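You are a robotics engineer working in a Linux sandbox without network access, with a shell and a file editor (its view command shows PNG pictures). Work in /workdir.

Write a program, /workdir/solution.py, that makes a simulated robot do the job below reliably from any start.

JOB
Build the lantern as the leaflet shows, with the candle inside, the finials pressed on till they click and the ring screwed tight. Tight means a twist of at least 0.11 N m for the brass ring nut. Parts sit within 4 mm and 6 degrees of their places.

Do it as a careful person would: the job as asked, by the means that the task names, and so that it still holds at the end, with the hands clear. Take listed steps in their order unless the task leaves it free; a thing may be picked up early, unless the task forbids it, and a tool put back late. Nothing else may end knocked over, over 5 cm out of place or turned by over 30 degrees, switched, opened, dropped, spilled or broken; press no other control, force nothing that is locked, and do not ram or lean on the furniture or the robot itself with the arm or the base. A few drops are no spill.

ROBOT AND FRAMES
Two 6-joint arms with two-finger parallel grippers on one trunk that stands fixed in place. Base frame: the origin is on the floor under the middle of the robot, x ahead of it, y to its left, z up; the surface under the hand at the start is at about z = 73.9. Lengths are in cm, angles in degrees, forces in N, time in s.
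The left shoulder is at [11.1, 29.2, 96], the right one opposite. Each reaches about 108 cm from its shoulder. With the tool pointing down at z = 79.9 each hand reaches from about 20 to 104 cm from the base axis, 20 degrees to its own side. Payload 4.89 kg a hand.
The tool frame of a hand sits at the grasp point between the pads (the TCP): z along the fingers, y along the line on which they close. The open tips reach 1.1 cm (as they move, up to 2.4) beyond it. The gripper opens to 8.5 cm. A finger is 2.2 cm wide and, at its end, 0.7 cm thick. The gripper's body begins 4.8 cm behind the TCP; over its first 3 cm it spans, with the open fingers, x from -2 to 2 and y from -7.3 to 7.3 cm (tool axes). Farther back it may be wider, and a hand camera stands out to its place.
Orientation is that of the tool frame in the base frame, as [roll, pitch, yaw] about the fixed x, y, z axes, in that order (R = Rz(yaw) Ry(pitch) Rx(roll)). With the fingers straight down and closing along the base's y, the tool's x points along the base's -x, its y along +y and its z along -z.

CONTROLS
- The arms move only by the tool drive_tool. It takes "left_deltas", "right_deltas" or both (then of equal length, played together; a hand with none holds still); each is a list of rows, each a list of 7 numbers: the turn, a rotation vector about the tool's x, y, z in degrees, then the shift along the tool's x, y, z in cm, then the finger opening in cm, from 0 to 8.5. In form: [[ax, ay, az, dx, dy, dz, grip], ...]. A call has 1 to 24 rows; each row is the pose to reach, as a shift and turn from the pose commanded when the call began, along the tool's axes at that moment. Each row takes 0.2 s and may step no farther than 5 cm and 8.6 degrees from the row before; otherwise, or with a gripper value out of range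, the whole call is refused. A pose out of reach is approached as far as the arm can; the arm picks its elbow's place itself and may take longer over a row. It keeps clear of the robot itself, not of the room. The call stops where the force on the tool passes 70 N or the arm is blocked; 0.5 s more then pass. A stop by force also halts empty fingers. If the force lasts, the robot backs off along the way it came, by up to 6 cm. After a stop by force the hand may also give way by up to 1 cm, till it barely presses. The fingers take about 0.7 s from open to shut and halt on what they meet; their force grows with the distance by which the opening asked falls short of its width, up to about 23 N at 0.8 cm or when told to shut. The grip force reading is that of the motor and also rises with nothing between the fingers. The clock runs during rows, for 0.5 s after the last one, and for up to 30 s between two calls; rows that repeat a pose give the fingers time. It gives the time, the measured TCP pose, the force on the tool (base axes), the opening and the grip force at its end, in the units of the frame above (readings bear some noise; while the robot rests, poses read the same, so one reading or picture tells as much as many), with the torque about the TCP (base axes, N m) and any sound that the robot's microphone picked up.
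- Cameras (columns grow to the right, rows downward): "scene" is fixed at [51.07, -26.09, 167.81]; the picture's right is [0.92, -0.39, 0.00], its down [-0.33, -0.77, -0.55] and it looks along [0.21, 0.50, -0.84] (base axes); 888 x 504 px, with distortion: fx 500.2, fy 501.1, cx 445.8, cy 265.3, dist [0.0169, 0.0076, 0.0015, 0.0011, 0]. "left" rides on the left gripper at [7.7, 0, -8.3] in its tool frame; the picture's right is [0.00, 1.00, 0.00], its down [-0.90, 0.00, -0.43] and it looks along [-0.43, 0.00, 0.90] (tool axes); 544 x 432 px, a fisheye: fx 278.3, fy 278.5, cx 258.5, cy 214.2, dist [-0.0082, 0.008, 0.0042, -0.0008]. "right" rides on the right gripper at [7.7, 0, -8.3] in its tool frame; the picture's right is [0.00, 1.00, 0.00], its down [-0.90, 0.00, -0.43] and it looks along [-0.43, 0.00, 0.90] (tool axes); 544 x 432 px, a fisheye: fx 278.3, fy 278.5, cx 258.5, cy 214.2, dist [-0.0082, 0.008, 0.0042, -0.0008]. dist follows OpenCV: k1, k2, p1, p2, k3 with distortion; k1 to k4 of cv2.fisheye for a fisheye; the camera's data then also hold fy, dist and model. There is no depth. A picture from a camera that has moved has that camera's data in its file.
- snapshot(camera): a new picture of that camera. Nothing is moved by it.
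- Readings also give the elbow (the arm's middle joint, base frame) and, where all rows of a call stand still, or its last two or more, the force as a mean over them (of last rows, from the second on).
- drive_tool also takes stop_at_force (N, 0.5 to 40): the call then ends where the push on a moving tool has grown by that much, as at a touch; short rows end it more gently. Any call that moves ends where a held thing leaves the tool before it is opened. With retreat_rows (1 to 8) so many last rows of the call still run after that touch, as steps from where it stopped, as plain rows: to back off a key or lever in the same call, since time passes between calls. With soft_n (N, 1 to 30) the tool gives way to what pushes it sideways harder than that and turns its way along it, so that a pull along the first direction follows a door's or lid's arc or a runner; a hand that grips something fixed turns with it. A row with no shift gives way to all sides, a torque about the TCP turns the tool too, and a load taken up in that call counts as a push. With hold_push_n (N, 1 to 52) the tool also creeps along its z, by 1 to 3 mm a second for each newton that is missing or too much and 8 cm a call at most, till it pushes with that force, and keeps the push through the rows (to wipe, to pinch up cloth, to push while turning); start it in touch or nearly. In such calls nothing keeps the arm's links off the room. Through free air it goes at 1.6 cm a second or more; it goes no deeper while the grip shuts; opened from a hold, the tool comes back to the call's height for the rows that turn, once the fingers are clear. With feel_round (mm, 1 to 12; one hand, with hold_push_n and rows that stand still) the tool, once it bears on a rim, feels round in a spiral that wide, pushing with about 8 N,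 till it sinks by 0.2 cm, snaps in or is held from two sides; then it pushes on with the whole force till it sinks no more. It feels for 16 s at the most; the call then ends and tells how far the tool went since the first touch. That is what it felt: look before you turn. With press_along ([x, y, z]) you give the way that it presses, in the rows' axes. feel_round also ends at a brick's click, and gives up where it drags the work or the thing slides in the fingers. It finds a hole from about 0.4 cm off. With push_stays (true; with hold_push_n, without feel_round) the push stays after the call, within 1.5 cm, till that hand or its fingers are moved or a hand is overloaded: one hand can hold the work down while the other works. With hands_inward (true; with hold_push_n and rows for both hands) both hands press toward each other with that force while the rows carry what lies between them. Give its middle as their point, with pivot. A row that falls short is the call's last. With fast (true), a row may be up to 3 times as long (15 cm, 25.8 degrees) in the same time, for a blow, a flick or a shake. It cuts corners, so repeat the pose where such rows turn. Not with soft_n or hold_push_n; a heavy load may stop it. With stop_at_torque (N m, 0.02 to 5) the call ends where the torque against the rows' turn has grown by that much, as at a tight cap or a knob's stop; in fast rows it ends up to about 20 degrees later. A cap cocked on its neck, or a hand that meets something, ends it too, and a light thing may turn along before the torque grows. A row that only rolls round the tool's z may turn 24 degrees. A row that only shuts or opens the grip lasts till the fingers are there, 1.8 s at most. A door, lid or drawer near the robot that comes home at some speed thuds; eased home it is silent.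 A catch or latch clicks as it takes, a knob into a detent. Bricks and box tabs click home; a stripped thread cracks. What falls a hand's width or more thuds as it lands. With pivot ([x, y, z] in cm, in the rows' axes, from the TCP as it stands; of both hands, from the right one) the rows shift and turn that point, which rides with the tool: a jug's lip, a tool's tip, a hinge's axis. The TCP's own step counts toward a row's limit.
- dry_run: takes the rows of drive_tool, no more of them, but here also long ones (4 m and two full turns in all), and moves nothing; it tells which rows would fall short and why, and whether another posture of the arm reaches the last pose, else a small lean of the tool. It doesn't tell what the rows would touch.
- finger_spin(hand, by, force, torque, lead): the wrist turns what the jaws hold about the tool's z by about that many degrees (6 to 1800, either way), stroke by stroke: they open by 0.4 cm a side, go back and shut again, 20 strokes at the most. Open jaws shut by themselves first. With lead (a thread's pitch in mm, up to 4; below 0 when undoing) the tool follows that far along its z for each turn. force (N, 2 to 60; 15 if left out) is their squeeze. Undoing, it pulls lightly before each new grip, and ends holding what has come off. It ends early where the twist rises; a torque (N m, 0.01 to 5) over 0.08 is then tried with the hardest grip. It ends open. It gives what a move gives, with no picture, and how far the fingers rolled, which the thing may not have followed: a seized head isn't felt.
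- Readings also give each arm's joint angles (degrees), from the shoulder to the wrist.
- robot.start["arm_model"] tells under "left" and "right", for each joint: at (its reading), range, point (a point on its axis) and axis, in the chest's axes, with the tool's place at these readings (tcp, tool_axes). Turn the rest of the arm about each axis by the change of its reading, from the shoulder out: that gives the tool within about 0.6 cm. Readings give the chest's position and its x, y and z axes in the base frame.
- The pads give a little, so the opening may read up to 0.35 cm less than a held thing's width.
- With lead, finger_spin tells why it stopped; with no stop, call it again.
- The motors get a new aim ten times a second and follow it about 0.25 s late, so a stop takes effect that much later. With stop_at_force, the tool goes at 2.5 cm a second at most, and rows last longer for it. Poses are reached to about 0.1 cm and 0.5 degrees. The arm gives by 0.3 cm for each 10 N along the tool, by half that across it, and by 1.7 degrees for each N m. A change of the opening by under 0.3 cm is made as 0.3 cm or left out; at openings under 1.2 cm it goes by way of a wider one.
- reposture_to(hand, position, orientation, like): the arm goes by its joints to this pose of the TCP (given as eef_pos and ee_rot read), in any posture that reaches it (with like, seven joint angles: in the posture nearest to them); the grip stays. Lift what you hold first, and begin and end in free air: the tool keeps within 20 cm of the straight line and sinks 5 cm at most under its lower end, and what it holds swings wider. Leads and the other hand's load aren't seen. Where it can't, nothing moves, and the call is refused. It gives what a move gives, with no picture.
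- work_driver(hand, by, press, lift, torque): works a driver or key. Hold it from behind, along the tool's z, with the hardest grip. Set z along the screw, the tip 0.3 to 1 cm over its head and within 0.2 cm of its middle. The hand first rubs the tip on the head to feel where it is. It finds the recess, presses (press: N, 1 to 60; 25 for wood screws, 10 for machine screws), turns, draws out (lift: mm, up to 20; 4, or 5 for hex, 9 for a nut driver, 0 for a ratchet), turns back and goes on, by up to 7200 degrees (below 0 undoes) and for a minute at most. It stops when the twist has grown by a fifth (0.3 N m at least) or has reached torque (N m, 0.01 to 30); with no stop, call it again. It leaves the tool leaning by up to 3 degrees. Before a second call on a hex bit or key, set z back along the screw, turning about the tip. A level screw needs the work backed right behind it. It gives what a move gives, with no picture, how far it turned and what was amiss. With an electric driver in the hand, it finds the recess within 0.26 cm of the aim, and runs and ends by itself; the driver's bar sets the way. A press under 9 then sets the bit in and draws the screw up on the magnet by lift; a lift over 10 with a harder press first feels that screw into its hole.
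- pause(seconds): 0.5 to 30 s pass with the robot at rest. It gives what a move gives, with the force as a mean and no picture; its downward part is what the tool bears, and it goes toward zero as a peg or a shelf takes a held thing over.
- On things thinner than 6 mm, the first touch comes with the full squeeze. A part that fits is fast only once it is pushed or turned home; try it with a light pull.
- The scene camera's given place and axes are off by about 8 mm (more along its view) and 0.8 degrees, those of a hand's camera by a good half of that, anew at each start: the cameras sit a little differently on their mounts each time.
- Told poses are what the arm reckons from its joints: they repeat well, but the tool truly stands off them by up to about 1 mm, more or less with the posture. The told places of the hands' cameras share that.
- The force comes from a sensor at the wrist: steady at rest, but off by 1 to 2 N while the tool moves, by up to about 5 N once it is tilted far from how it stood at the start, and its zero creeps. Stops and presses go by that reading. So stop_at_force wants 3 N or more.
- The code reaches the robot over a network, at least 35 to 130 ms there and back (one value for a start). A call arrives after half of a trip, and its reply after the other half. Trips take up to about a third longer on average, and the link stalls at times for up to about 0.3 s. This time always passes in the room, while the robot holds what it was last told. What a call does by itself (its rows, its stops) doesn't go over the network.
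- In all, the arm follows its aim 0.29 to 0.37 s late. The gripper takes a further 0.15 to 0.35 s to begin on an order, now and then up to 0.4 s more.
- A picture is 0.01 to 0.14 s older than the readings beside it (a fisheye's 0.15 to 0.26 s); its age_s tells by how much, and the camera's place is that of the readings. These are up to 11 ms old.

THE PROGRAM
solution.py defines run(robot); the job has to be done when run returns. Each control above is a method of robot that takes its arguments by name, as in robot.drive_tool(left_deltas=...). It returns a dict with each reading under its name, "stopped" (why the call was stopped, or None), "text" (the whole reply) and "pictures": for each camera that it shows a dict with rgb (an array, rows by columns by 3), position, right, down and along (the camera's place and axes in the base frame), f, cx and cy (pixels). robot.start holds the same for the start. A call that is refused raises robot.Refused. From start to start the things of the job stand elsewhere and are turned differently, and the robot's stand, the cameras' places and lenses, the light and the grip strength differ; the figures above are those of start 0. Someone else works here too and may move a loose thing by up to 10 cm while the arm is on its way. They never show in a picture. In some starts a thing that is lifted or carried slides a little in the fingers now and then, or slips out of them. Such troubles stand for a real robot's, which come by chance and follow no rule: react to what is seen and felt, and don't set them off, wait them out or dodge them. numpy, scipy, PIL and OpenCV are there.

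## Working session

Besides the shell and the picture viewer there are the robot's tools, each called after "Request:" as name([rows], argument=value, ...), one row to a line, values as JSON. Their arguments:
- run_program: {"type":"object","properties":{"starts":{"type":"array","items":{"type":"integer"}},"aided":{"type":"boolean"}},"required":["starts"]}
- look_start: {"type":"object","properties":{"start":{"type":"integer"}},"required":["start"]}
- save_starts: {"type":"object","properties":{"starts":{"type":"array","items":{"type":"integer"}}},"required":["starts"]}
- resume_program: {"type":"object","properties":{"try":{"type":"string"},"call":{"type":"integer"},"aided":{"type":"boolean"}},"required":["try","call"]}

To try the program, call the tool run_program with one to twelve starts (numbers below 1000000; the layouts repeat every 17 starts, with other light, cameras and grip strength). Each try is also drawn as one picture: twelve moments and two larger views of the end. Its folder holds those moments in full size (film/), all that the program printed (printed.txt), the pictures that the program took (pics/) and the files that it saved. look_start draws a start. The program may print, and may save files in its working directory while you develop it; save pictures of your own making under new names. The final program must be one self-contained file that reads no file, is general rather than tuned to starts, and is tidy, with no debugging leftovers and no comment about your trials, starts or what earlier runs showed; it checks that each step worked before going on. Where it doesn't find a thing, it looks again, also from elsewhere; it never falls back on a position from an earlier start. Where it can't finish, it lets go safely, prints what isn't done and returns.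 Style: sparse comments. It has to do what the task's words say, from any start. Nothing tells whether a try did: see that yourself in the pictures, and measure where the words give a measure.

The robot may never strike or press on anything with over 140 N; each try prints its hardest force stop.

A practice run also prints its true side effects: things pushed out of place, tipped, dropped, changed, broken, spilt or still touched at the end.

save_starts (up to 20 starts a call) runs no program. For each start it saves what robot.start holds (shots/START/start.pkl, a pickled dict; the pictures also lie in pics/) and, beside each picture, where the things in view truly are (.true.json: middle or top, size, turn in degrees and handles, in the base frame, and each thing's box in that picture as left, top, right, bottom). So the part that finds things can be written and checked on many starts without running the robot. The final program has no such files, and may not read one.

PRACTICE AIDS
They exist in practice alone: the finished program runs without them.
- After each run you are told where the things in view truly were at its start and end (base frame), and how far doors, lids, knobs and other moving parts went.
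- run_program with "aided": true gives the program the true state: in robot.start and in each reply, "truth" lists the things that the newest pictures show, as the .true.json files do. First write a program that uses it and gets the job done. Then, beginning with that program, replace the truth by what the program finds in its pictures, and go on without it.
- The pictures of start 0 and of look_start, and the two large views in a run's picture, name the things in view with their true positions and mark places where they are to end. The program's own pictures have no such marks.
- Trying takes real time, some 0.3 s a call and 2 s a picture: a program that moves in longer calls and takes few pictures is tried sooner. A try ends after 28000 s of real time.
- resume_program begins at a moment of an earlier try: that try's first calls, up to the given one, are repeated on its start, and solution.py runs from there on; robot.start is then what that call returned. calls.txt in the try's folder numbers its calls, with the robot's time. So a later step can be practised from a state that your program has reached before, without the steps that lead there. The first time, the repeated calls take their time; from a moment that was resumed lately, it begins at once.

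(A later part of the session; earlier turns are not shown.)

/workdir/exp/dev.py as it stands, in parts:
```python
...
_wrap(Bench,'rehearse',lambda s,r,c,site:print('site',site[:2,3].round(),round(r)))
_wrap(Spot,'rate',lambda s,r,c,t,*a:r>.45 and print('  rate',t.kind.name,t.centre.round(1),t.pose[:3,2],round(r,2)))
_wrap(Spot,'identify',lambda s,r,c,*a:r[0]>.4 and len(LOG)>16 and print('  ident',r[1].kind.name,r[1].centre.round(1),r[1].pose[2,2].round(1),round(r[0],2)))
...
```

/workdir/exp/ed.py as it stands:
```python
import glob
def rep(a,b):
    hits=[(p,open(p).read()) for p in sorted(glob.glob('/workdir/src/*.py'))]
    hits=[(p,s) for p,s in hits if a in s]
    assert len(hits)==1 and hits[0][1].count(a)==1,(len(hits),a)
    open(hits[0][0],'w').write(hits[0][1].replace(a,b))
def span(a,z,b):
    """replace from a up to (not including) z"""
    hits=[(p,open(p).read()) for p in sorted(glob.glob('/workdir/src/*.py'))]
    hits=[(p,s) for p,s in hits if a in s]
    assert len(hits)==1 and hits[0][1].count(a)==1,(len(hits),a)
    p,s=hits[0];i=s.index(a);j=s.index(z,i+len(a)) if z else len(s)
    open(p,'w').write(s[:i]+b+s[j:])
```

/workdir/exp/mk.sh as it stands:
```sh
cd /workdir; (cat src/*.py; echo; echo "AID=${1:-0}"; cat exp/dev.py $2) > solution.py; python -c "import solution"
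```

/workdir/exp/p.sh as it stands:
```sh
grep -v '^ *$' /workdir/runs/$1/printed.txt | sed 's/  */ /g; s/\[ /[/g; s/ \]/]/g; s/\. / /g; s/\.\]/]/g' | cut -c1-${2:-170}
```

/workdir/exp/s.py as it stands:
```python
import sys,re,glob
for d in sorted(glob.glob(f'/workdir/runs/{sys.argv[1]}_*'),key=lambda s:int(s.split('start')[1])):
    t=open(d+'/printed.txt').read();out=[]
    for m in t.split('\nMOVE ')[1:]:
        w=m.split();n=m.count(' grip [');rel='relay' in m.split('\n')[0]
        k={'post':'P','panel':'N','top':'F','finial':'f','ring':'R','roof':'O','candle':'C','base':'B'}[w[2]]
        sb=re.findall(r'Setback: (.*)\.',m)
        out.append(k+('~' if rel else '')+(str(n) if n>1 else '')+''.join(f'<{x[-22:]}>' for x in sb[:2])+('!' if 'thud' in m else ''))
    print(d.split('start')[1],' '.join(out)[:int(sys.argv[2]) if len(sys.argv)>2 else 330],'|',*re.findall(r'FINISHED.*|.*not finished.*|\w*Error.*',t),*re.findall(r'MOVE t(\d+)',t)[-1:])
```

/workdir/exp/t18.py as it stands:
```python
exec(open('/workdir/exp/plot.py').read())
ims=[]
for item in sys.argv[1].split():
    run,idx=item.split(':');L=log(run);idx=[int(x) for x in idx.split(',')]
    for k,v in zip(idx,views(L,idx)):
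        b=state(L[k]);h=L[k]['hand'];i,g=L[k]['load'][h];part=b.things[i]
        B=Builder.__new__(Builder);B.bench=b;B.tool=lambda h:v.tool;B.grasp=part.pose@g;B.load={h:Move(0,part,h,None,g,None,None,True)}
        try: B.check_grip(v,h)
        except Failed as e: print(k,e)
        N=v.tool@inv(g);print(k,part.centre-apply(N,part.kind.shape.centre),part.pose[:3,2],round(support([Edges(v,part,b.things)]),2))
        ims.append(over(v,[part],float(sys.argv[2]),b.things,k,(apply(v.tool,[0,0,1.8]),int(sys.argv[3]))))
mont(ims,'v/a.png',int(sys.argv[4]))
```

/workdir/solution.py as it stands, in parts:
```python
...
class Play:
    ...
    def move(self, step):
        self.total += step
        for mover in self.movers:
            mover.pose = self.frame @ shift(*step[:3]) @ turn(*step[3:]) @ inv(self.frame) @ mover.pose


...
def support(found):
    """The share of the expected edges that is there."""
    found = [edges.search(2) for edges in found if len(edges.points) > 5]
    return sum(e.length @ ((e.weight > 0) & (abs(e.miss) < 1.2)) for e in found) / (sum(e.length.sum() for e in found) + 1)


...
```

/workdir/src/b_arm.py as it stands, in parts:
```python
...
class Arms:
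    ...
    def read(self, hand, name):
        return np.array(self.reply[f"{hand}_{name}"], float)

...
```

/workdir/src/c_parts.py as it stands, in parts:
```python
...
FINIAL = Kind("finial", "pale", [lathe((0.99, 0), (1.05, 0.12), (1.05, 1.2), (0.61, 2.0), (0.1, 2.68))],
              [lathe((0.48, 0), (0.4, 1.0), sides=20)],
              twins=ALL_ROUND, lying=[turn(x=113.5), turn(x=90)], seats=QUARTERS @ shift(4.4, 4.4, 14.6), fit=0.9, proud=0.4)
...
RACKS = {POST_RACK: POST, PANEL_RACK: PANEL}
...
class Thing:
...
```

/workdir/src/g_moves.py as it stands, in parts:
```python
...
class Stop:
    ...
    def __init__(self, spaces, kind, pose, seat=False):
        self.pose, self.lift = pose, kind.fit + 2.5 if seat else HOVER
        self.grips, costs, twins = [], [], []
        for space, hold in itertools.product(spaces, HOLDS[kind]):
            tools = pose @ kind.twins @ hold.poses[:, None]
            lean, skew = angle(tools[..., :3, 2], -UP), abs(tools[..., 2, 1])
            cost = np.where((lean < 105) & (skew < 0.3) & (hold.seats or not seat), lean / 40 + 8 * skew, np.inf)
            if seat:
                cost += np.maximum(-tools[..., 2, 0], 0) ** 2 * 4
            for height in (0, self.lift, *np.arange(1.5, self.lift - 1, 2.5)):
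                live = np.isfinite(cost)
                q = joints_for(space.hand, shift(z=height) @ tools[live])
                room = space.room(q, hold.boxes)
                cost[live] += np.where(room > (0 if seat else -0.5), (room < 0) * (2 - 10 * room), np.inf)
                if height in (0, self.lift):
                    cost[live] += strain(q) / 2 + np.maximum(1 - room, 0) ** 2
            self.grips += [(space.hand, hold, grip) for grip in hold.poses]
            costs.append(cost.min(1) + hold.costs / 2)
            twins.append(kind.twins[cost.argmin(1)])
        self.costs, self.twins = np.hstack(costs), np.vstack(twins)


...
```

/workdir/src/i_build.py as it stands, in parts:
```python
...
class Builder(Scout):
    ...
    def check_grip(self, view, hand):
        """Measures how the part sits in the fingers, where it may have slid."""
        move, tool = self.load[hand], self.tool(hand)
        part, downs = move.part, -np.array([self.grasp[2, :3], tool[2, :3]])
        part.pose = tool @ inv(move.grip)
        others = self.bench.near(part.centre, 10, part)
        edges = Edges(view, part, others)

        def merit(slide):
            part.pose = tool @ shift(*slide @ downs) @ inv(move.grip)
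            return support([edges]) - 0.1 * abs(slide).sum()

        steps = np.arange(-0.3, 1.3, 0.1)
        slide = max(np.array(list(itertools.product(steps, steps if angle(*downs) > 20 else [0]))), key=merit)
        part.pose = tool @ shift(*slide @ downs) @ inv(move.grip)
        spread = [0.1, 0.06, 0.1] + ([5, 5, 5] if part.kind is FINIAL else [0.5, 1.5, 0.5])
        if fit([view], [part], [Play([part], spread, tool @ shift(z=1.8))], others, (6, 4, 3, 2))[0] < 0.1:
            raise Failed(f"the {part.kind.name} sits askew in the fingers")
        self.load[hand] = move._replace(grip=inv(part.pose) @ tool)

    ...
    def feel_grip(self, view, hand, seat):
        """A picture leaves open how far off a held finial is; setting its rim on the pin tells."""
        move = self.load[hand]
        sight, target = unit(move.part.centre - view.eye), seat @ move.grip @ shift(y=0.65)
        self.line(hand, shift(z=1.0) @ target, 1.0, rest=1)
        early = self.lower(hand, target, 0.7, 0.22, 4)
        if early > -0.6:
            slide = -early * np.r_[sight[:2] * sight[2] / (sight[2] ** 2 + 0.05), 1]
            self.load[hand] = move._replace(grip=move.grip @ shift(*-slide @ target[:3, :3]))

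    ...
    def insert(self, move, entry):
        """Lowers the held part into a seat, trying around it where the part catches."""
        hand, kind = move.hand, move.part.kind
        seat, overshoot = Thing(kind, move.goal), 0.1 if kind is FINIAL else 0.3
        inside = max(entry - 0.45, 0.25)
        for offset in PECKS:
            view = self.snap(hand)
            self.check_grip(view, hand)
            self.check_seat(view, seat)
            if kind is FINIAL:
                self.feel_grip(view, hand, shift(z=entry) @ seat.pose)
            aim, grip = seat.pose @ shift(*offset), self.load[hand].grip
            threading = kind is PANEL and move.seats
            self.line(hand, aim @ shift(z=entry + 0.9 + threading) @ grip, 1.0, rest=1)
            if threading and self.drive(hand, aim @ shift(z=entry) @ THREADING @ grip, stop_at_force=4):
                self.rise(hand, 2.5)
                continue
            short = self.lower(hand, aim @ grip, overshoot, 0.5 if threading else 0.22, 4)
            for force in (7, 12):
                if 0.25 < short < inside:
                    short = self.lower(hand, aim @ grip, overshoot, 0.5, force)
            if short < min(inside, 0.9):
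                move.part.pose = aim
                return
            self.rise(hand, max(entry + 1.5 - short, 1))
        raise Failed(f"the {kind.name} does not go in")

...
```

```bash
cd /workdir && sed -i "s/lambda s,r,c,t,\*a:r>.45 and print('  rate'/lambda s,r,c,t,*a:r>.5 and len(s.views)>1 and print('  rate'/" exp/dev.py; cat > exp/m.sh <<'E'
# run, move number(s) (1-based), max lines
sh /workdir/exp/p.sh $1 ${4:-120} | awk -v n=" $2 " '/^MOVE/{c++} index(n," "c" ")' | grep -v " rate " | sed 's/at_forc/f/; s/ M-\?0\.[0-9]*//; s/d\[[-0-9.]* [-0-9.]* \([-0-9.]*\)\]/d\1/; s/ F\[.*\] w[0-9.]* *//; s/ STOP/!/; s/^ *c[0-9]* / ~/' | tr '\n' '|' | sed 's/| lantern/ L/g; s/| ~/ /g; s/| felt/ felt/g; s/| place/ place/g' | tr '|' '\n' | head -${3:-30}
E
sh exp/m.sh 030_start2 "13 17" 24; sh exp/m.sh 030_start5 "15"; grep -h felt runs/030_start[347]/printed.txt | tr -s ' ' | tr '\n' ' '; python exp/t18.py "030_start2:52,53,54,55 030_start5:68,69,72,75" 2 100 4 >/dev/null
```

```text
MOVE t470.5 c218 finial left cost 8.1 lean 41/72 [64 -22 76]->[83 2 90]  place [-0.09 -0.07 -0] 0.1 [0.62]
 #52 grip [-0.04 0.05 0.21][-2.2 -1.3 0.6] [0.89] L [-0.05 -0.01 0.02] 0.2 0.84 0.84 f4! d0.83 z92.15 felt [0.05 -0.07 -0.13] f4! d0.36 z91.91
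 #53 grip [0.05 0.02 -0.12][-1 1.2 0.4] [0.85] L [-0.03 -0 0] 0.0 0.78 0.78 f4! d0.77 z92.18 felt [0.03 -0.04 -0.07] f4! d0.36 z91.94
 #54 grip [0.13 -0.01 -0.14][-0.3 0.5 -0.7] [0.85] L [0.1 -0.04 -0.01] 0.3 0.77 0.75 f4! d0.86 z92.17 felt [0.07 -0.09 -0.16] f4! d0.44 z92.02
 #55 grip [0.02 0.02 -0.03][-1.1 0.7 0.1] [0.84] L [-0.01 -0.04 0.01] 0.0 0.73 0.74 f4! d0.74 z92.21 felt [0.02 -0.02 -0.04]
 #56 seated True [0.79] [-0.01 0.08 -0.01] 0.1
 #57 lantern [0.07 0.03 -0.01] 0.3 0.96 0.87 f5! d0.58 z94.81 push_n15 d-0.13 z94.68snap
MOVE t634.4 c304 finial left cost 8.0 lean 41/72 [67 16 76]->[75 0 90]  place [-0.12 0.06 0] 36.5 [0.64] place [0.03 -0.12 -0] 1.7 [0.59]
 #66 grip [0.01 0.05 0.19][-2 -0.5 0.4] [0.9] L [-0.1 0.02 0.02] 0.0 0.9 0.86 f4! d0.81 z92.14 felt [0.04 -0.07 -0.11] f4! d0.37 z91.91
 #67 grip [-0 0.02 -0.03][-1.5 1.1 -0.2] [0.84] L [-0.01 -0.02 0] 0.1 0.86 0.8 f4! d0.72 z92.18 felt [0.01 -0.01 -0.02]
 #68 seated True [0.75] [0.04 -0.12 0.05] 0.1
 #69 lantern [-0 -0.06 0.03] 0.2 0.85 0.83 f5! d0.49 z94.80 push_n15 d-0.14 z94.66snap
MOVE t637.8 c294 finial left cost 11.6 lean 42/72 [75 44 76]->[70 -12 90]  place [-0.01 -0.02 0] 2.5 [0.49]
 #68 grip [-0.23 0 0.23][0.3 4.1 -0.8] [0.65] L [0.01 0.02 -0.04] 0.2 0.9 0.8 f4! d0.85 z91.80 felt [-0.3 0 -0.15] f4! d0.63 z91.82
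 #69 grip [0.01 0.01 -0.09][0.2 -1.3 -0.9] [0.65] L [0 0.01 0.01] 0.1 0.86 0.82 f4! d0.92 z92.07 felt [-0.39 0 -0.23] f4! d0.42 z91.87
 #70 grip [-0.19 0 0.07][0.1 -1 -0.9] [0.64] L [0.01 -0.01 0.03] 0.1 0.88 0.87 f4! d0.63 z91.91 felt [0.12 -0 0.07] f4! d0.62 z91.90
 #71 grip [0.05 -0.01 -0.04][-0 0.9 0.2] [0.64] L [0.02 0.01 0.01] 0.0 0.86 0.87 f4! d0.64 z91.87 felt [0.11 -0 0.06] f4! d0.61 z91.85
 #72 grip [0.19 -0.01 -0.21][-0.4 -0.1 0.5] [0.58] L [-0.03 0.02 -0.02] 0.3 0.83 0.83 f4! d0.56 z91.84 felt [0.25 -0.01 0.14] f4! d0.64 z91.86
 #73 grip [0.11 -0 -0.11][0.2 0.9 -0.5] [0.67] L [-0.01 -0.04 0.01] 0.0 0.84 0.86 f4! d0.61 z91.82 felt [0.16 -0 0.09] f4! d0.65 z91.84
 #74 grip [0.02 -0.01 0.07][0.2 1.1 -0.2] [0.66] L [-0.01 -0 0] 0.1 0.82 0.82 f4! d0.66 z91.79 felt [0.07 -0 0.04] f4! d0.62 z91.78
 #75 grip [-0.01 0.03 -0.03][-0.2 0.5 -1] [0.68] L [0 0.01 0.01] 0.0 0.87 0.88 f4! d0.72 z91.80 felt [-0.04 0 -0.02]
 #76 seated False [0.23] [-0 0.08 0.01] 0.1
 seated True [0.91] [0.08 -0.24 0.13] 0.1
 #80 lantern [0.01 -0.08 0.01] 0.7 0.96 0.85 f5 d0.01 z94.29 push_n15 d-0.27 z94.02snap
 felt [-0.03 -0.06 -0.09]  felt [-0.03 -0.05 -0.06]  felt [ 0.02 0. -0.02]  felt [ 0.03 0. -0.04]  felt [-0.06 -0.09 -0.16]  felt [ 0.15 0.08 -0.26]  felt [-0.01 -0.18 -0.11]  felt [ 0.07 0.18 -0.27]  felt [ 0.11 -0.13 -0.23]  felt [ 0.19 0.09 -0.28]  felt [ 0.07 0.16 -0.25]  felt [ 0.08 -0.03 -0.13] 
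```

View /workdir/v/a.png

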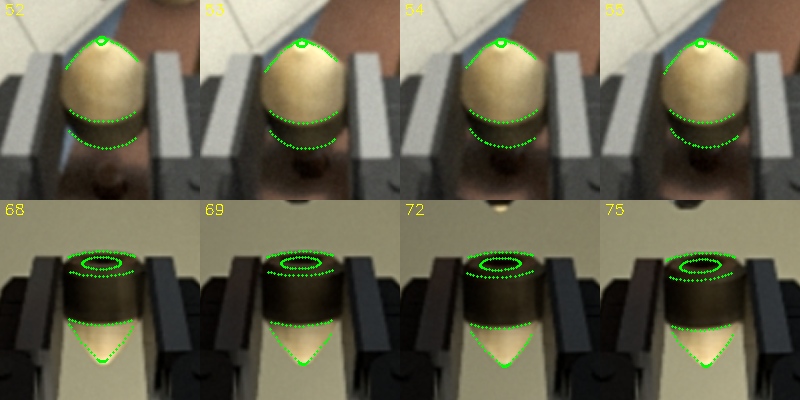

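```bash
cd /workdir && python - <<'E'
import re,glob,collections
for d in sorted(glob.glob('runs/030_*')):
    t=open(d+'/printed.txt').read();o=[]
    for m in t.split('\nMOVE ')[1:]:
        k=m.split()[2][:3]
        if 'relay' in m.split('\n')[0]: k='~'+k
        x=re.findall(r'at_forc4 STOP d\[\s*\S+\s+\S+\s+(\S+)\s*\] z\S+ F\[.*?(\S+)\]',m)
        if k!='fin': o.append(k+(f'{float(x[-1][0])-.3:.2f}' if x else '-'))
    print(d[-1],*o)
E
```

```text
1 ~bas-0.05 can- pos0.04 pos0.10 pos0.21 pos0.07 pan0.13 pan-0.10 pan0.04 pan0.10 top- top- top- top- top- top- top- top- top- top- top- top- top- top- top- top- top-
2 can-0.11 pos0.01 pos- pos0.05 pos0.06 pan0.40 pan0.09 pan0.02 pan0.09 top0.02 ~fin-0.06 ~fin-0.05 ~fin-0.06 roo- roo-0.07 ~rin1.25 rin-
3 ~can0.02 ~bas0.00 can- pos0.06 pos0.08 pos0.01 pos0.00 pan0.00 pan-0.15 pan-0.06 pan0.04 top0.04 ~fin-0.08 roo-0.01 ~rin1.25 rin-
4 ~bas-0.02 can-0.12 pos-0.05 pos-0.02 pos0.01 pos0.11 pan0.17 pan0.12 pan0.15 pan- top0.01 ~fin-0.05 roo- ~rin-0.01 ~rin1.22 rin-
5 ~roo0.01 ~bas0.01 can0.02 pos0.18 pos0.63 pos0.16 pos-0.08 pan0.09 pan0.56 pan0.15 pan-0.04 top0.02 ~fin-0.04 roo-0.07 ~rin1.28 rin-
7 ~bas0.05 can-0.04 pos0.17 pos-0.01 pos0.02 pos0.07 pan- pan0.18 pan-0.02 pan-0.10 top- top0.01 ~fin- ~fin0.00 ~fin- ~fin0.23 roo-
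```

```bash
cd /workdir && python - <<'E'
exec(open('/workdir/exp/ed.py').read())
rep("(sight[2] ** 2 + 0.05)","(sight[2] ** 2 + 0.2)")
rep("np.maximum(-tools[..., 2, 0], 0) ** 2 * 4","np.maximum(-tools[..., 2, 0], 0) ** 2 * 7")
rep('''        seat, overshoot = Thing(kind, move.goal), 0.1 if kind is FINIAL else 0.3
        inside = max(entry - 0.45, 0.25)
''','''        seat, (overshoot, lead_in) = Thing(kind, move.goal), (0.1, 0.12) if kind is FINIAL else (0.3, 0.45)
''')
rep('''            for force in (7, 12):
                if 0.25 < short < inside:''','''            for force in (7, 10):
                if 0.2 < short < entry - lead_in:''')
rep("if short < min(inside, 0.9):","if short < np.clip(entry - 0.45, 0.25, 0.9):")
rep('''        steps = np.arange(-0.3, 1.3, 0.1)
''','''        steps = np.arange(-0.3, 2.8 if part.kind in RACKS.values() else 1.5, 0.1)
''')
rep("return support([edges]) - 0.1 * abs(slide).sum()","return support([edges]) - 0.1 * min(abs(slide).sum(), 1)")
E
sh exp/mk.sh 0
```

```text
(no output)
```

Request:
run_program(starts=[8,9,10,11,12,13,14,15,16,17])

```text
start 8: the program ran to its end; ended at 2451 s after 1203 calls; force stops 0; side effects: la finial2 on the floor; picture: runs/031_start8/film.png
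truly, at the start (base frame, cm): lantern base middle [76.7, 6.0, 75.7], turned -67.0 degrees; grooved post middle [90.9, 38.8, 82.2], turned -96.0 degrees; lantern panel middle [87.5, -17.3, 80.6], turned -11.0 degrees; grooved post middle [90.3, 33.3, 82.2], turned 84.0 degrees; lantern panel middle [86.6, -21.8, 80.6], turned -11.0 degrees; grooved post middle [89.7, 27.7, 82.2], turned -6.0 degrees; lantern panel middle [85.7, -26.3, 80.6], turned -11.0 degrees; grooved post middle [89.2, 22.1, 82.2], turned 174.0 degrees; lantern panel middle [84.9, -30.8, 80.6], turned -11.0 degrees; battery candle middle [63.7, 21.6, 77.3], turned 60.0 degrees; top frame middle [73.6, -12.9, 75.0], turned 88.0 degrees; lantern roof middle [72.6, -34.7, 77.6], turned 69.0 degrees; pointed finial middle [64.1, 30.2, 75.4], turned 162.0 degrees; pointed finial middle [76.1, 29.3, 75.4], turned 16.0 degrees; pointed finial middle [76.7, 38.2, 75.4], turned 45.0 degrees; pointed finial middle [91.1, 6.2, 75.4], turned -62.0 degrees
truly, at the end (base frame, cm): lantern base middle [69.8, 4.9, 75.7], turned 178.0 degrees; grooved post middle [64.4, 0.6, 83.0], turned 89.0 degrees; lantern panel middle [70.2, 9.1, 82.5], turned 0.0 degrees; grooved post middle [75.3, 9.1, 82.9], turned 179.0 degrees; lantern panel middle [75.1, 4.7, 82.4], turned 87.0 degrees; grooved post middle [64.5, 9.4, 83.0], turned 178.0 degrees; lantern panel middle [70.1, 0.4, 82.8], turned -2.0 degrees; grooved post middle [75.0, 0.3, 82.9], turned 88.0 degrees; lantern panel middle [66.7, 4.8, 82.4], turned 89.0 degrees; battery candle middle [69.8, 4.9, 78.3], turned -103.0 degrees; top frame middle [71.7, 4.8, 88.9], turned 87.0 degrees; lantern roof middle [72.6, -34.7, 77.6], turned 69.0 degrees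; pointed finial middle [95.0, 3.9, 75.6], turned -74.0 degrees; pointed finial middle [76.0, 0.2, 90.7], turned 174.0 degrees; pointed finial middle [-6.2, 54.0, 1.4], turned -62.0 degrees; pointed finial middle [91.1, 6.2, 75.4], turned -62.0 degrees

start 9: the program ran to its end; ended at 984 s after 434 calls; force stops 0; side effects: none; picture: runs/031_start9/film.png
truly, at the start (base frame, cm): lantern base middle [87.1, 0.4, 74.7], turned -96.0 degrees; grooved post middle [96.8, 31.8, 81.2], turned -107.0 degrees; lantern panel middle [88.8, -16.3, 79.6], turned -12.0 degrees; grooved post middle [95.2, 26.4, 81.2], turned 73.0 degrees; lantern panel middle [87.9, -20.8, 79.6], turned -12.0 degrees; grooved post middle [93.5, 21.1, 81.2], turned -17.0 degrees; lantern panel middle [86.9, -25.3, 79.6], turned -12.0 degrees; grooved post middle [91.9, 15.7, 81.2], turned 163.0 degrees; lantern panel middle [86.0, -29.8, 79.6], turned -12.0 degrees; battery candle middle [66.9, 9.5, 76.3], turned -1.0 degrees; top frame middle [67.2, -6.0, 74.0], turned 104.0 degrees; lantern roof middle [68.2, -25.6, 76.5], turned 128.0 degrees; pointed finial middle [81.1, 34.8, 74.3], turned 168.0 degrees; pointed finial middle [88.7, 45.8, 74.3], turned -93.0 degrees; pointed finial middle [91.6, 39.9, 74.3], turned -132.0 degrees; pointed finial middle [77.1, 10.4, 74.3], turned 110.0 degrees
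truly, at the end (base frame, cm): lantern base middle [75.1, -4.1, 74.7], turned 38.0 degrees; grooved post middle [68.9, -3.2, 81.8], turned -51.0 degrees; lantern panel middle [72.5, -0.5, 81.4], turned 37.0 degrees; grooved post middle [74.3, -10.2, 81.8], turned 36.0 degrees; lantern panel middle [71.6, -6.8, 81.4], turned 127.0 degrees; grooved post middle [75.9, 2.1, 81.8], turned -141.0 degrees; lantern panel middle [78.7, -1.4, 81.4], turned -53.0 degrees; battery candle middle [75.2, -4.1, 77.3], turned 29.0 degrees; top frame middle [75.1, -4.1, 87.6], turned -53.0 degrees; lantern roof middle [75.1, -4.1, 90.3], turned -143.0 degrees; pointed finial middle [81.3, -4.9, 89.5], turned 124.0 degrees; pointed finial middle [68.9, -3.2, 89.5], turned 109.0 degrees; pointed finial middle [74.3, -10.2, 89.5], turned -163.0 degrees; pointed finial middle [75.9, 2.1, 89.5], turned -155.0 degrees; brass ring nut middle [75.1, -4.1, 94.6], turned 84.0 degrees

start 10: the program ran to its end; ended at 954 s after 423 calls; force stops 0; side effects: none; picture: runs/031_start10/film.png
truly, at the start (base frame, cm): lantern base middle [85.6, 7.9, 75.4], turned 98.0 degrees; grooved post middle [86.7, 42.6, 81.9], turned -76.0 degrees; lantern panel middle [91.0, -7.3, 80.3], turned 33.0 degrees; grooved post middle [88.1, 37.2, 81.9], turned 104.0 degrees; lantern panel middle [93.6, -11.1, 80.3], turned 33.0 degrees; grooved post middle [89.5, 31.8, 81.9], turned 14.0 degrees; lantern panel middle [96.1, -15.0, 80.3], turned 33.0 degrees; grooved post middle [90.9, 26.4, 81.9], turned -166.0 degrees; lantern panel middle [98.6, -18.9, 80.3], turned 33.0 degrees; battery candle middle [64.4, 13.3, 77.0], turned 151.0 degrees; top frame middle [69.6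, -12.7, 74.7], turned 175.0 degrees; lantern roof middle [67.9, -33.4, 77.3], turned 25.0 degrees; pointed finial middle [66.5, 25.8, 75.1], turned 24.0 degrees; pointed finial middle [79.9, 19.4, 75.1], turned 99.0 degrees; pointed finial middle [72.1, -0.7, 75.1], turned 177.0 degrees; pointed finial middle [67.0, -0.2, 75.1], turned 96.0 degrees
truly, at the end (base frame, cm): lantern base middle [71.1, -14.2, 75.4], turned -178.0 degrees; grooved post middle [66.6, -9.9, 82.5], turned -88.0 degrees; lantern panel middle [75.5, -14.0, 82.1], turned -88.0 degrees; lantern panel middle [71.3, -18.6, 82.1], turned -178.0 degrees; grooved post middle [75.7, -18.4, 82.5], turned 91.0 degrees; lantern panel middle [71.0, -9.7, 82.1], turned -178.0 degrees; grooved post middle [66.8, -18.7, 82.5], turned 2.0 degrees; lantern panel middle [66.7, -14.3, 82.1], turned 92.0 degrees; top frame middle [71.1, -14.2, 88.3], turned 2.0 degrees; lantern roof middle [71.1, -14.1, 91.1], turned 3.0 degrees; pointed finial middle [66.6, -9.9, 90.2], turned 130.0 degrees; pointed finial middle [75.7, -18.4, 90.2], turned -174.0 degrees; pointed finial middle [75.4, -9.6, 90.2], turned 159.0 degrees; pointed finial middle [66.8, -18.7, 90.2], turned 175.0 degrees; brass ring nut middle [71.1, -14.1, 95.4], turned 122.0 degrees

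start 11: the program ran to its end; ended at 1059 s after 465 calls; force stops 0; side effects: none; picture: runs/031_start11/film.png
truly, at the start (base frame, cm): lantern base middle [72.2, 22.9, 74.6], turned -95.0 degrees; grooved post middle [77.3, 60.2, 81.1], turned -60.0 degrees; lantern panel middle [90.6, 6.1, 79.5], turned 13.0 degrees; grooved post middle [80.1, 55.4, 81.1], turned 120.0 degrees; lantern panel middle [91.7, 1.6, 79.5], turned 13.0 degrees; grooved post middle [82.8, 50.5, 81.1], turned 30.0 degrees; lantern panel middle [92.7, -2.9, 79.5], turned 13.0 degrees; grooved post middle [85.6, 45.6, 81.1], turned -150.0 degrees; lantern panel middle [93.8, -7.3, 79.5], turned 13.0 degrees; battery candle middle [60.5, 38.7, 76.2], turned -147.0 degrees; top frame middle [74.9, 0.6, 73.9], turned -159.0 degrees; lantern roof middle [83.0, -17.5, 76.4], turned 40.0 degrees; pointed finial middle [73.9, 71.5, 74.2], turned 171.0 degrees; pointed finial middle [68.4, 44.5, 74.2], turned 132.0 degrees; pointed finial middle [85.0, 28.8, 74.2], turned 99.0 degrees; pointed finial middle [69.6, 34.4, 74.2], turned -75.0 degrees
truly, at the end (base frame, cm): lantern base middle [75.3, 1.2, 74.6], turned -169.0 degrees; grooved post middle [70.1, 4.7, 81.7], turned -79.0 degrees; lantern panel middle [79.7, 1.9, 81.3], turned -80.0 degrees; grooved post middle [80.4, -2.4, 81.7], turned 99.0 degrees; lantern panel middle [76.2, -3.2, 81.3], turned 11.0 degrees; grooved post middle [71.8, -4.0, 81.7], turned 10.0 degrees; lantern panel middle [74.5, 5.5, 81.3], turned 10.0 degrees; lantern panel middle [70.9, 0.4, 81.3], turned -80.0 degrees; battery candle middle [75.4, 1.2, 77.2], turned -178.0 degrees; top frame middle [75.4, 1.2, 87.5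], turned -79.0 degrees; lantern roof middle [75.4, 1.2, 90.2], turned -78.0 degrees; pointed finial middle [70.2, 4.7, 89.4], turned 151.0 degrees; pointed finial middle [71.8, -4.0, 89.4], turned -161.0 degrees; pointed finial middle [78.9, 6.3, 89.4], turned 121.0 degrees; pointed finial middle [80.4, -2.4, 89.4], turned -145.0 degrees; brass ring nut middle [75.4, 1.2, 94.5], turned 89.0 degrees

start 12: the program ran to its end; ended at 971 s after 430 calls; force stops 0; side effects: none; picture: runs/031_start12/film.png
truly, at the start (base frame, cm): lantern base middle [86.0, 19.3, 74.9], turned -85.0 degrees; grooved post middle [88.8, 55.5, 81.4], turned -88.0 degrees; lantern panel middle [86.1, 3.6, 79.8], turned 27.0 degrees; grooved post middle [89.0, 49.9, 81.4], turned 92.0 degrees; lantern panel middle [88.2, -0.5, 79.8], turned 27.0 degrees; grooved post middle [89.1, 44.3, 81.4], turned 2.0 degrees; lantern panel middle [90.3, -4.6, 79.8], turned 27.0 degrees; grooved post middle [89.3, 38.8, 81.4], turned -178.0 degrees; lantern panel middle [92.4, -8.7, 79.8], turned 27.0 degrees; battery candle middle [92.4, 31.5, 76.5], turned 144.0 degrees; top frame middle [72.4, -4.7, 74.2], turned 125.0 degrees; lantern roof middle [70.7, 10.1, 76.8], turned -71.0 degrees; pointed finial middle [72.0, 41.5, 74.6], turned 118.0 degrees; pointed finial middle [83.1, 38.6, 74.6], turned 37.0 degrees; pointed finial middle [66.0, 38.5, 74.6], turned 118.0 degrees; pointed finial middle [70.1, 19.1, 74.6], turned 112.0 degrees
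truly, at the end (base frame, cm): lantern base middle [74.3, -9.1, 74.9], turned 5.0 degrees; grooved post middle [78.3, -4.3, 82.0], turned -174.0 degrees; lantern panel middle [74.6, -13.5, 81.6], turned 4.0 degrees; grooved post middle [69.5, -5.0, 82.0], turned -85.0 degrees; lantern panel middle [78.6, -8.7, 81.6], turned -85.0 degrees; grooved post middle [70.2, -13.8, 82.0], turned 4.0 degrees; lantern panel middle [73.9, -4.7, 81.6], turned 5.0 degrees; grooved post middle [79.0, -13.1, 82.0], turned 94.0 degrees; lantern panel middle [69.8, -9.4, 81.6], turned 94.0 degrees; battery candle middle [74.3, -9.1, 77.5], turned 114.0 degrees; top frame middle [74.3, -9.1, 87.8], turned -176.0 degrees; lantern roof middle [74.3, -9.1, 90.6], turned 96.0 degrees; pointed finial middle [70.2, -13.8, 89.7], turned 172.0 degrees; pointed finial middle [69.5, -5.0, 89.7], turned 103.0 degrees; pointed finial middle [79.0, -13.1, 89.7], turned -168.0 degrees; pointed finial middle [78.3, -4.3, 89.7], turned 101.0 degrees

start 13: the program ran to its end; ended at 1009 s after 437 calls; force stops 0; side effects: none; picture: runs/031_start13/film.png
truly, at the start (base frame, cm): lantern base middle [87.0, 24.3, 75.8], turned -173.0 degrees; grooved post middle [83.2, 59.4, 82.3], turned -79.0 degrees; lantern panel middle [86.3, -4.4, 80.7], turned -18.0 degrees; grooved post middle [84.2, 53.9, 82.3], turned 101.0 degrees; lantern panel middle [84.8, -8.8, 80.7], turned -18.0 degrees; grooved post middle [85.3, 48.4, 82.3], turned 11.0 degrees; lantern panel middle [83.4, -13.2, 80.7], turned -18.0 degrees; grooved post middle [86.3, 42.9, 82.3], turned -169.0 degrees; lantern panel middle [82.0, -17.5, 80.7], turned -18.0 degrees; battery candle middle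 [68.8, 38.4, 77.4], turned 166.0 degrees; top frame middle [71.9, 9.8, 75.1], turned -94.0 degrees; lantern roof middle [69.7, -5.7, 77.6], turned 86.0 degrees; pointed finial middle [67.1, 58.9, 75.4], turned 45.0 degrees; pointed finial middle [74.5, 21.3, 75.4], turned 77.0 degrees; pointed finial middle [62.0, 55.4, 75.4], turned 156.0 degrees; pointed finial middle [59.3, 39.2, 75.4], turned 121.0 degrees
truly, at the end (base frame, cm): lantern base middle [87.0, 24.3, 75.8], turned -173.0 degrees; grooved post middle [82.1, 28.1, 82.9], turned -83.0 degrees; lantern panel middle [91.5, 24.8, 82.5], turned -83.0 degrees; grooved post middle [92.0, 20.4, 82.9], turned 97.0 degrees; lantern panel middle [87.7, 19.9, 82.5], turned 7.0 degrees; grooved post middle [83.2, 19.4, 82.9], turned 6.0 degrees; lantern panel middle [86.6, 28.7, 82.5], turned 7.0 degrees; lantern panel middle [82.6, 23.7, 82.5], turned 97.0 degrees; top frame middle [87.1, 24.3, 88.7], turned 97.0 degrees; lantern roof middle [87.1, 24.3, 91.4], turned -81.0 degrees; pointed finial middle [82.1, 28.1, 90.6], turned 155.0 degrees; pointed finial middle [90.9, 29.2, 90.6], turned 134.0 degrees; pointed finial middle [83.2, 19.4, 90.6], turned 177.0 degrees; pointed finial middle [92.0, 20.4, 90.6], turned -152.0 degrees; brass ring nut middle [87.1, 24.3, 95.7], turned 106.0 degrees

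start 14: the program ran to its end; ended at 983 s after 444 calls; force stops 0; side effects: none; picture: runs/031_start14/film.png
truly, at the start (base frame, cm): lantern base middle [79.5, 9.5, 75.8], turned -20.0 degrees; grooved post middle [85.7, 44.9, 82.3], turned -72.0 degrees; lantern panel middle [93.5, -12.1, 80.7], turned 0.0 degrees; grooved post middle [87.4, 39.6, 82.3], turned 108.0 degrees; lantern panel middle [93.5, -16.7, 80.7], turned 0.0 degrees; grooved post middle [89.0, 34.3, 82.3], turned 18.0 degrees; lantern panel middle [93.5, -21.3, 80.7], turned 0.0 degrees; grooved post middle [90.7, 28.9, 82.3], turned -162.0 degrees; lantern panel middle [93.5, -25.9, 80.7], turned 0.0 degrees; battery candle middle [71.7, 42.3, 77.4], turned -145.0 degrees; top frame middle [72.6, -10.8, 75.1], turned -108.0 degrees; lantern roof middle [78.6, -30.7, 77.6], turned -133.0 degrees; pointed finial middle [70.5, 22.2, 75.4], turned 116.0 degrees; pointed finial middle [87.3, 51.1, 75.4], turned -120.0 degrees; pointed finial middle [71.1, 32.4, 75.4], turned 106.0 degrees; pointed finial middle [84.5, -3.3, 75.4], turned 179.0 degrees
truly, at the end (base frame, cm): lantern base middle [72.9, -10.0, 75.8], turned 94.0 degrees; grooved post middle [68.2, -5.9, 82.9], turned -86.0 degrees; lantern panel middle [68.5, -10.2, 82.5], turned -86.0 degrees; grooved post middle [68.8, -14.7, 82.9], turned 5.0 degrees; lantern panel middle [72.6, -5.5, 82.5], turned 4.0 degrees; grooved post middle [77.6, -14.0, 82.9], turned 94.0 degrees; lantern panel middle [73.3, -14.3, 82.5], turned 4.0 degrees; grooved post middle [77.0, -5.2, 82.9], turned -176.0 degrees; lantern panel middle [77.3, -9.6, 82.5], turned -85.0 degrees; top frame middle [73.0,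 -9.9, 88.7], turned -86.0 degrees; lantern roof middle [73.0, -9.9, 91.4], turned 96.0 degrees; pointed finial middle [77.6, -14.0, 90.6], turned -167.0 degrees; pointed finial middle [77.0, -5.2, 90.6], turned 121.0 degrees; pointed finial middle [68.8, -14.7, 90.6], turned 119.0 degrees; pointed finial middle [68.2, -5.9, 90.6], turned 103.0 degrees; brass ring nut middle [73.0, -9.9, 95.7], turned 125.0 degrees

start 15: the program ran to its end; ended at 585 s after 279 calls; force stops 0; side effects: none; picture: runs/031_start15/film.png
truly, at the start (base frame, cm): lantern base middle [75.5, 32.8, 75.2], turned -70.0 degrees; grooved post middle [93.7, 39.2, 81.7], turned -107.0 degrees; lantern panel middle [88.2, -13.2, 80.1], turned 12.0 degrees; grooved post middle [92.1, 33.8, 81.7], turned 73.0 degrees; lantern panel middle [89.2, -17.7, 80.1], turned 12.0 degrees; grooved post middle [90.4, 28.5, 81.7], turned -17.0 degrees; lantern panel middle [90.1, -22.2, 80.1], turned 12.0 degrees; grooved post middle [88.8, 23.1, 81.7], turned 163.0 degrees; lantern panel middle [91.0, -26.7, 80.1], turned 12.0 degrees; battery candle middle [74.9, 2.4, 76.8], turned 134.0 degrees; top frame middle [73.9, -19.9, 74.5], turned 159.0 degrees; lantern roof middle [74.1, -43.2, 77.1], turned -119.0 degrees; pointed finial middle [70.4, 15.9, 74.9], turned 114.0 degrees; pointed finial middle [76.3, 11.6, 74.9], turned -142.0 degrees; pointed finial middle [102.1, 33.0, 74.9], turned 124.0 degrees; pointed finial middle [87.0, -4.9, 74.9], turned -46.0 degrees
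truly, at the end (base frame, cm): lantern base middle [72.7, -14.9, 75.2], turned -140.0 degrees; grooved post middle [78.9, -15.4, 82.3], turned 131.0 degrees; lantern panel middle [88.6, -13.1, 80.1], turned 12.0 degrees; grooved post middle [73.2, -8.7, 82.3], turned -139.0 degrees; lantern panel middle [89.3, -17.7, 80.1], turned 12.0 degrees; grooved post middle [83.1, -13.2, 75.1], turned 16.0 degrees; lantern panel middle [90.1, -22.2, 80.1], turned 12.0 degrees; grooved post middle [72.2, -21.1, 82.3], turned 40.0 degrees; lantern panel middle [91.1, -26.7, 80.1], turned 12.0 degrees; battery candle middle [72.8, -14.9, 77.8], turned -165.0 degrees; top frame middle [90.2, -40.5, 74.5], turned 85.0 degrees; lantern roof middle [74.1, -43.2, 77.1], turned -119.0 degrees; pointed finial middle [70.4, 15.9, 74.9], turned 114.0 degrees; pointed finial middle [76.3, 11.6, 74.9], turned -142.0 degrees; pointed finial middle [102.1, 33.0, 74.9], turned 124.0 degrees; pointed finial middle [87.0, -4.9, 74.9], turned -46.0 degrees

start 16: the program ran to its end; ended at 1116 s after 501 calls; force stops 0; side effects: none; picture: runs/031_start16/film.png
truly, at the start (base frame, cm): lantern base middle [93.4, 21.7, 76.0], turned 0.0 degrees; grooved post middle [96.6, 53.5, 82.5], turned -102.0 degrees; lantern panel middle [90.2, -8.3, 80.9], turned 2.0 degrees; grooved post middle [95.5, 48.0, 82.5], turned 78.0 degrees; lantern panel middle [90.3, -12.9, 80.9], turned 2.0 degrees; grooved post middle [94.4, 42.5, 82.5], turned -12.0 degrees; lantern panel middle [90.4, -17.5, 80.9], turned 2.0 degrees; grooved post middle [93.3, 37.1, 82.5], turned 168.0 degrees; lantern panel middle [90.6, -22.1, 80.9], turned 2.0 degrees; battery candle middle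 [78.7, 33.4, 77.6], turned -10.0 degrees; top frame middle [74.4, 9.6, 75.3], turned 20.0 degrees; lantern roof middle [95.4, 5.3, 77.9], turned -113.0 degrees; pointed finial middle [78.3, 48.1, 75.7], turned -53.0 degrees; pointed finial middle [77.2, 56.0, 75.7], turned 27.0 degrees; pointed finial middle [72.5, 26.5, 75.7], turned 137.0 degrees; pointed finial middle [83.4, 35.2, 75.7], turned 110.0 degrees
truly, at the end (base frame, cm): lantern base middle [76.0, -8.2, 76.0], turned 90.0 degrees; grooved post middle [71.6, -3.8, 83.1], turned -90.0 degrees; lantern panel middle [71.6, -8.1, 82.7], turned -91.0 degrees; grooved post middle [71.6, -12.6, 83.1], turned 0.0 degrees; lantern panel middle [76.0, -12.6, 82.7], turned 0.0 degrees; grooved post middle [80.4, -3.8, 83.1], turned 179.0 degrees; lantern panel middle [76.0, -3.7, 82.7], turned 0.0 degrees; grooved post middle [80.4, -12.6, 83.1], turned 90.0 degrees; lantern panel middle [80.4, -8.2, 82.7], turned -91.0 degrees; top frame middle [76.1, -8.2, 88.9], turned -180.0 degrees; lantern roof middle [76.1, -8.1, 91.7], turned -179.0 degrees; pointed finial middle [80.4, -3.8, 90.8], turned 113.0 degrees; pointed finial middle [71.7, -3.8, 90.8], turned -176.0 degrees; pointed finial middle [71.6, -12.6, 90.8], turned 110.0 degrees; pointed finial middle [80.4, -12.6, 90.8], turned -174.0 degrees; brass ring nut middle [76.1, -8.1, 96.0], turned 126.0 degrees

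start 17: the program ran to its end; ended at 1141 s after 537 calls; force stops 0; side effects: none; picture: runs/031_start17/film.png
truly, at the start (base frame, cm): lantern base middle [85.6, 26.1, 75.1], turned -173.0 degrees; grooved post middle [81.6, 58.8, 81.6], turned -79.0 degrees; lantern panel middle [89.0, 12.5, 80.0], turned 15.0 degrees; grooved post middle [82.7, 53.3, 81.6], turned 101.0 degrees; lantern panel middle [90.1, 8.1, 80.0], turned 15.0 degrees; grooved post middle [83.7, 47.8, 81.6], turned 11.0 degrees; lantern panel middle [91.3, 3.6, 80.0], turned 15.0 degrees; grooved post middle [84.8, 42.3, 81.6], turned -169.0 degrees; lantern panel middle [92.4, -0.8, 80.0], turned 15.0 degrees; battery candle middle [70.1, 14.1, 76.7], turned -36.0 degrees; top frame middle [74.2, 1.7, 74.4], turned 113.0 degrees; lantern roof middle [79.9, -15.1, 77.0], turned -82.0 degrees; pointed finial middle [70.2, 38.0, 74.8], turned 72.0 degrees; pointed finial middle [63.5, 46.0, 74.8], turned -179.0 degrees; pointed finial middle [74.8, 42.6, 74.8], turned -132.0 degrees; pointed finial middle [68.6, 57.2, 74.8], turned 92.0 degrees
truly, at the end (base frame, cm): lantern base middle [71.1, 19.6, 75.1], turned 142.0 degrees; grooved post middle [71.9, 13.4, 82.2], turned 52.0 degrees; grooved post middle [77.3, 20.3, 82.2], turned 143.0 degrees; lantern panel middle [73.8, 23.1, 81.8], turned 142.0 degrees; grooved post middle [65.0, 18.8, 82.2], turned -38.0 degrees; lantern panel middle [68.5, 16.0, 81.8], turned 143.0 degrees; battery candle middle [71.1, 19.5, 77.7], turned -141.0 degrees; top frame middle [71.1, 19.6, 88.0], turned 143.0 degrees; lantern roof middle [71.1, 19.6, 90.8], turned -125.0 degrees; pointed finial middle [77.3,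 20.3, 89.9], turned 52.0 degrees; pointed finial middle [65.0, 18.8, 89.9], turned -180.0 degrees; pointed finial middle [71.9, 13.4, 89.9], turned -139.0 degrees; pointed finial middle [70.4, 25.7, 89.9], turned 71.0 degrees; brass ring nut middle [71.1, 19.6, 95.1], turned -69.0 degrees
```

```bash
cd /workdir; python exp/s.py 031 260; sh exp/m.sh 031_start15 "7 8 9" 30; sh exp/m.sh 031_start8 "3 4 5 6 7" 16
```

```text
8 B~ C P P P P N N N2 N F2 f2 f f~ f<a finial did not click><a finial did not click>! | FINISHED ['2 x finial to place', '1 x roof to place', '1 x ring nut to place'] 2451.3 629
9 F~ B~ C P P P P N N N N F f f f f O R~ R | FINISHED [] 983.5 766
10 F~ B~<se is not where it was> B~ C P P P P N N N N F f f f f O R~ R | FINISHED [] 953.6 738
11 F~<s missed the top frame> F~ B~ C P P P P N N N N F f f f f~ f O R~ R~ R | FINISHED [] 1059.3 843
12 F~ B~ C P P P P N N N N F f f f f~ f O R~ R | FINISHED [] 970.7 749
13 C P P P P N2 N N N F f f~ f f~ f f~ f O R~ R | FINISHED [] 1008.5 787
14 F~ B~ C P P P P N N N N F f f f~ f f~ f O R~ R | FINISHED [] 982.8 770
15 F~ B~ C P P P<ped out of the fingers> P P~<e way for the left arm> P~<e way for the left arm><et there: out of reach> | The lantern is not finished: the left arm did not get there: out of reach. 445
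16 B~ C P9<et there: out of reach> P P P P N N N N F f f f f~ f O<ped out of the fingers> O R~ R | FINISHED [] 1115.7 886
17 C~ B~ C P P P P N N N N F f f f f~ f O R~ R~ R | FINISHED [] 1141.2 763
MOVE t352.7 c164 post left cost 4.2 lean 10/10 [89 23 82]->[72 -21 75] 
 #53 place [0.02 0.06 0] 0.2 [0.78]
 #54 grip [-0.02 0.02 -0.07][-0.2 0.3 0.1] [0.74] L [0.12 -0.06 0.01] 0.0 0.86 0.74 f4! d0.32 z86.86
 #55 seated True [0.9] [0.04 -0.03 -0] 0.3
MOVE t383.1 c179 post left cost 19.5 lean 0/0 [83 -13 75]->[80 34 75] relay
Setback: no free way for the left arm.
 ident post [83.3 -13 75.1] 0.0 0.86
 ident post [83.2 -13.1 75.1] -0.0 0.86
SEARCHED 445.9 73 missing []
MOVE t445.9 c214 post left cost 21.6 lean 0/0 [83 -13 75]->[80 34 75] relay
Setback: no free way for the left arm.
 ident post [81.4 -8.1 81.2] 1.0 0.56
 ident post [83.1 -13.1 75.1] -0.0 0.82
Setback: the left arm did not get there: out of reach.
 ident top frame [90.2 -40.4 74.5] 1.0 0.81
 ident roof [74.2 -43 77.1] 1.0 0.94
 ident post [83.1 -13.1 75.1] -0.0 0.82
 ident ring nut [84.7 7.8 74.8] -0.2 0.82
 ident finial [76.3 11.6 74.9] -0.4 1.34
 ident finial [102 33.1 74.9] -0.4 0.82
 ident finial [87 -4.8 74.9] -0.4 1.18
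 ident finial [70.3 16.1 74.9] -0.4 1.27
The lantern is not finished: the left arm did not get there: out of reach.
END cpu 86
MOVE t206.8 c95 post left cost 3.5 lean 0/0 [90 33 82]->[76 9 76] 
 #36 place [0.03 -0.09 0.01] 0.2 [0.7]
 #37 grip [-0.03 0.06 0.04][-0 0.4 0.1] [0.77] L [-0.07 0.03 -0] 0.1 0.93 0.86 f4! d0.3 z87.52
 #38 seated True [0.66] [-0.04 0.02 0.02] 0.5
MOVE t231.9 c108 post left cost 3.5 lean 0/0 [89 22 82]->[75 0 76] 
 #39 place [-0.08 0.1 -0.02] 0.1 [0.77]
 #40 grip [-0 0.05 -0.08][-0.2 -0.1 0.1] [0.69] L [0.04 -0.01 0.04] 0.1 0.87 0.79 f4! d0.34 z87.47
 #41 seated True [0.73] [-0.09 0.02 -0.07] 0.5
MOVE t255.8 c121 post left cost 3.5 lean 0/0 [90 28 82]->[67 9 76] 
 #42 place [-0.02 0.01 0] 0.3 [0.72]
 #43 grip [0.01 0.03 -0.05][0.3 0.4 -0] [0.78] L [0.06 0.03 -0.02] 0.5 0.85 0.75 f4! d0.28 z87.43
 #44 seated True [0.58] [0.01 0.07 0.02] 0.3
MOVE t281.8 c135 post left cost 3.5 lean 0/0 [91 39 82]->[66 1 76] 
 #45 place [0.05 -0.11 -0.01] 0.1 [0.78]
 #46 grip [-0.01 0.01 0.21][-0.4 -0.6 0.1] [0.48] L [-0.07 0.07 -0.01] 0.1 0.9 0.74 f4! d0.27 z87.67
 #47 seated True [0.67] [0.04 -0.02 -0.03] 0.3
```

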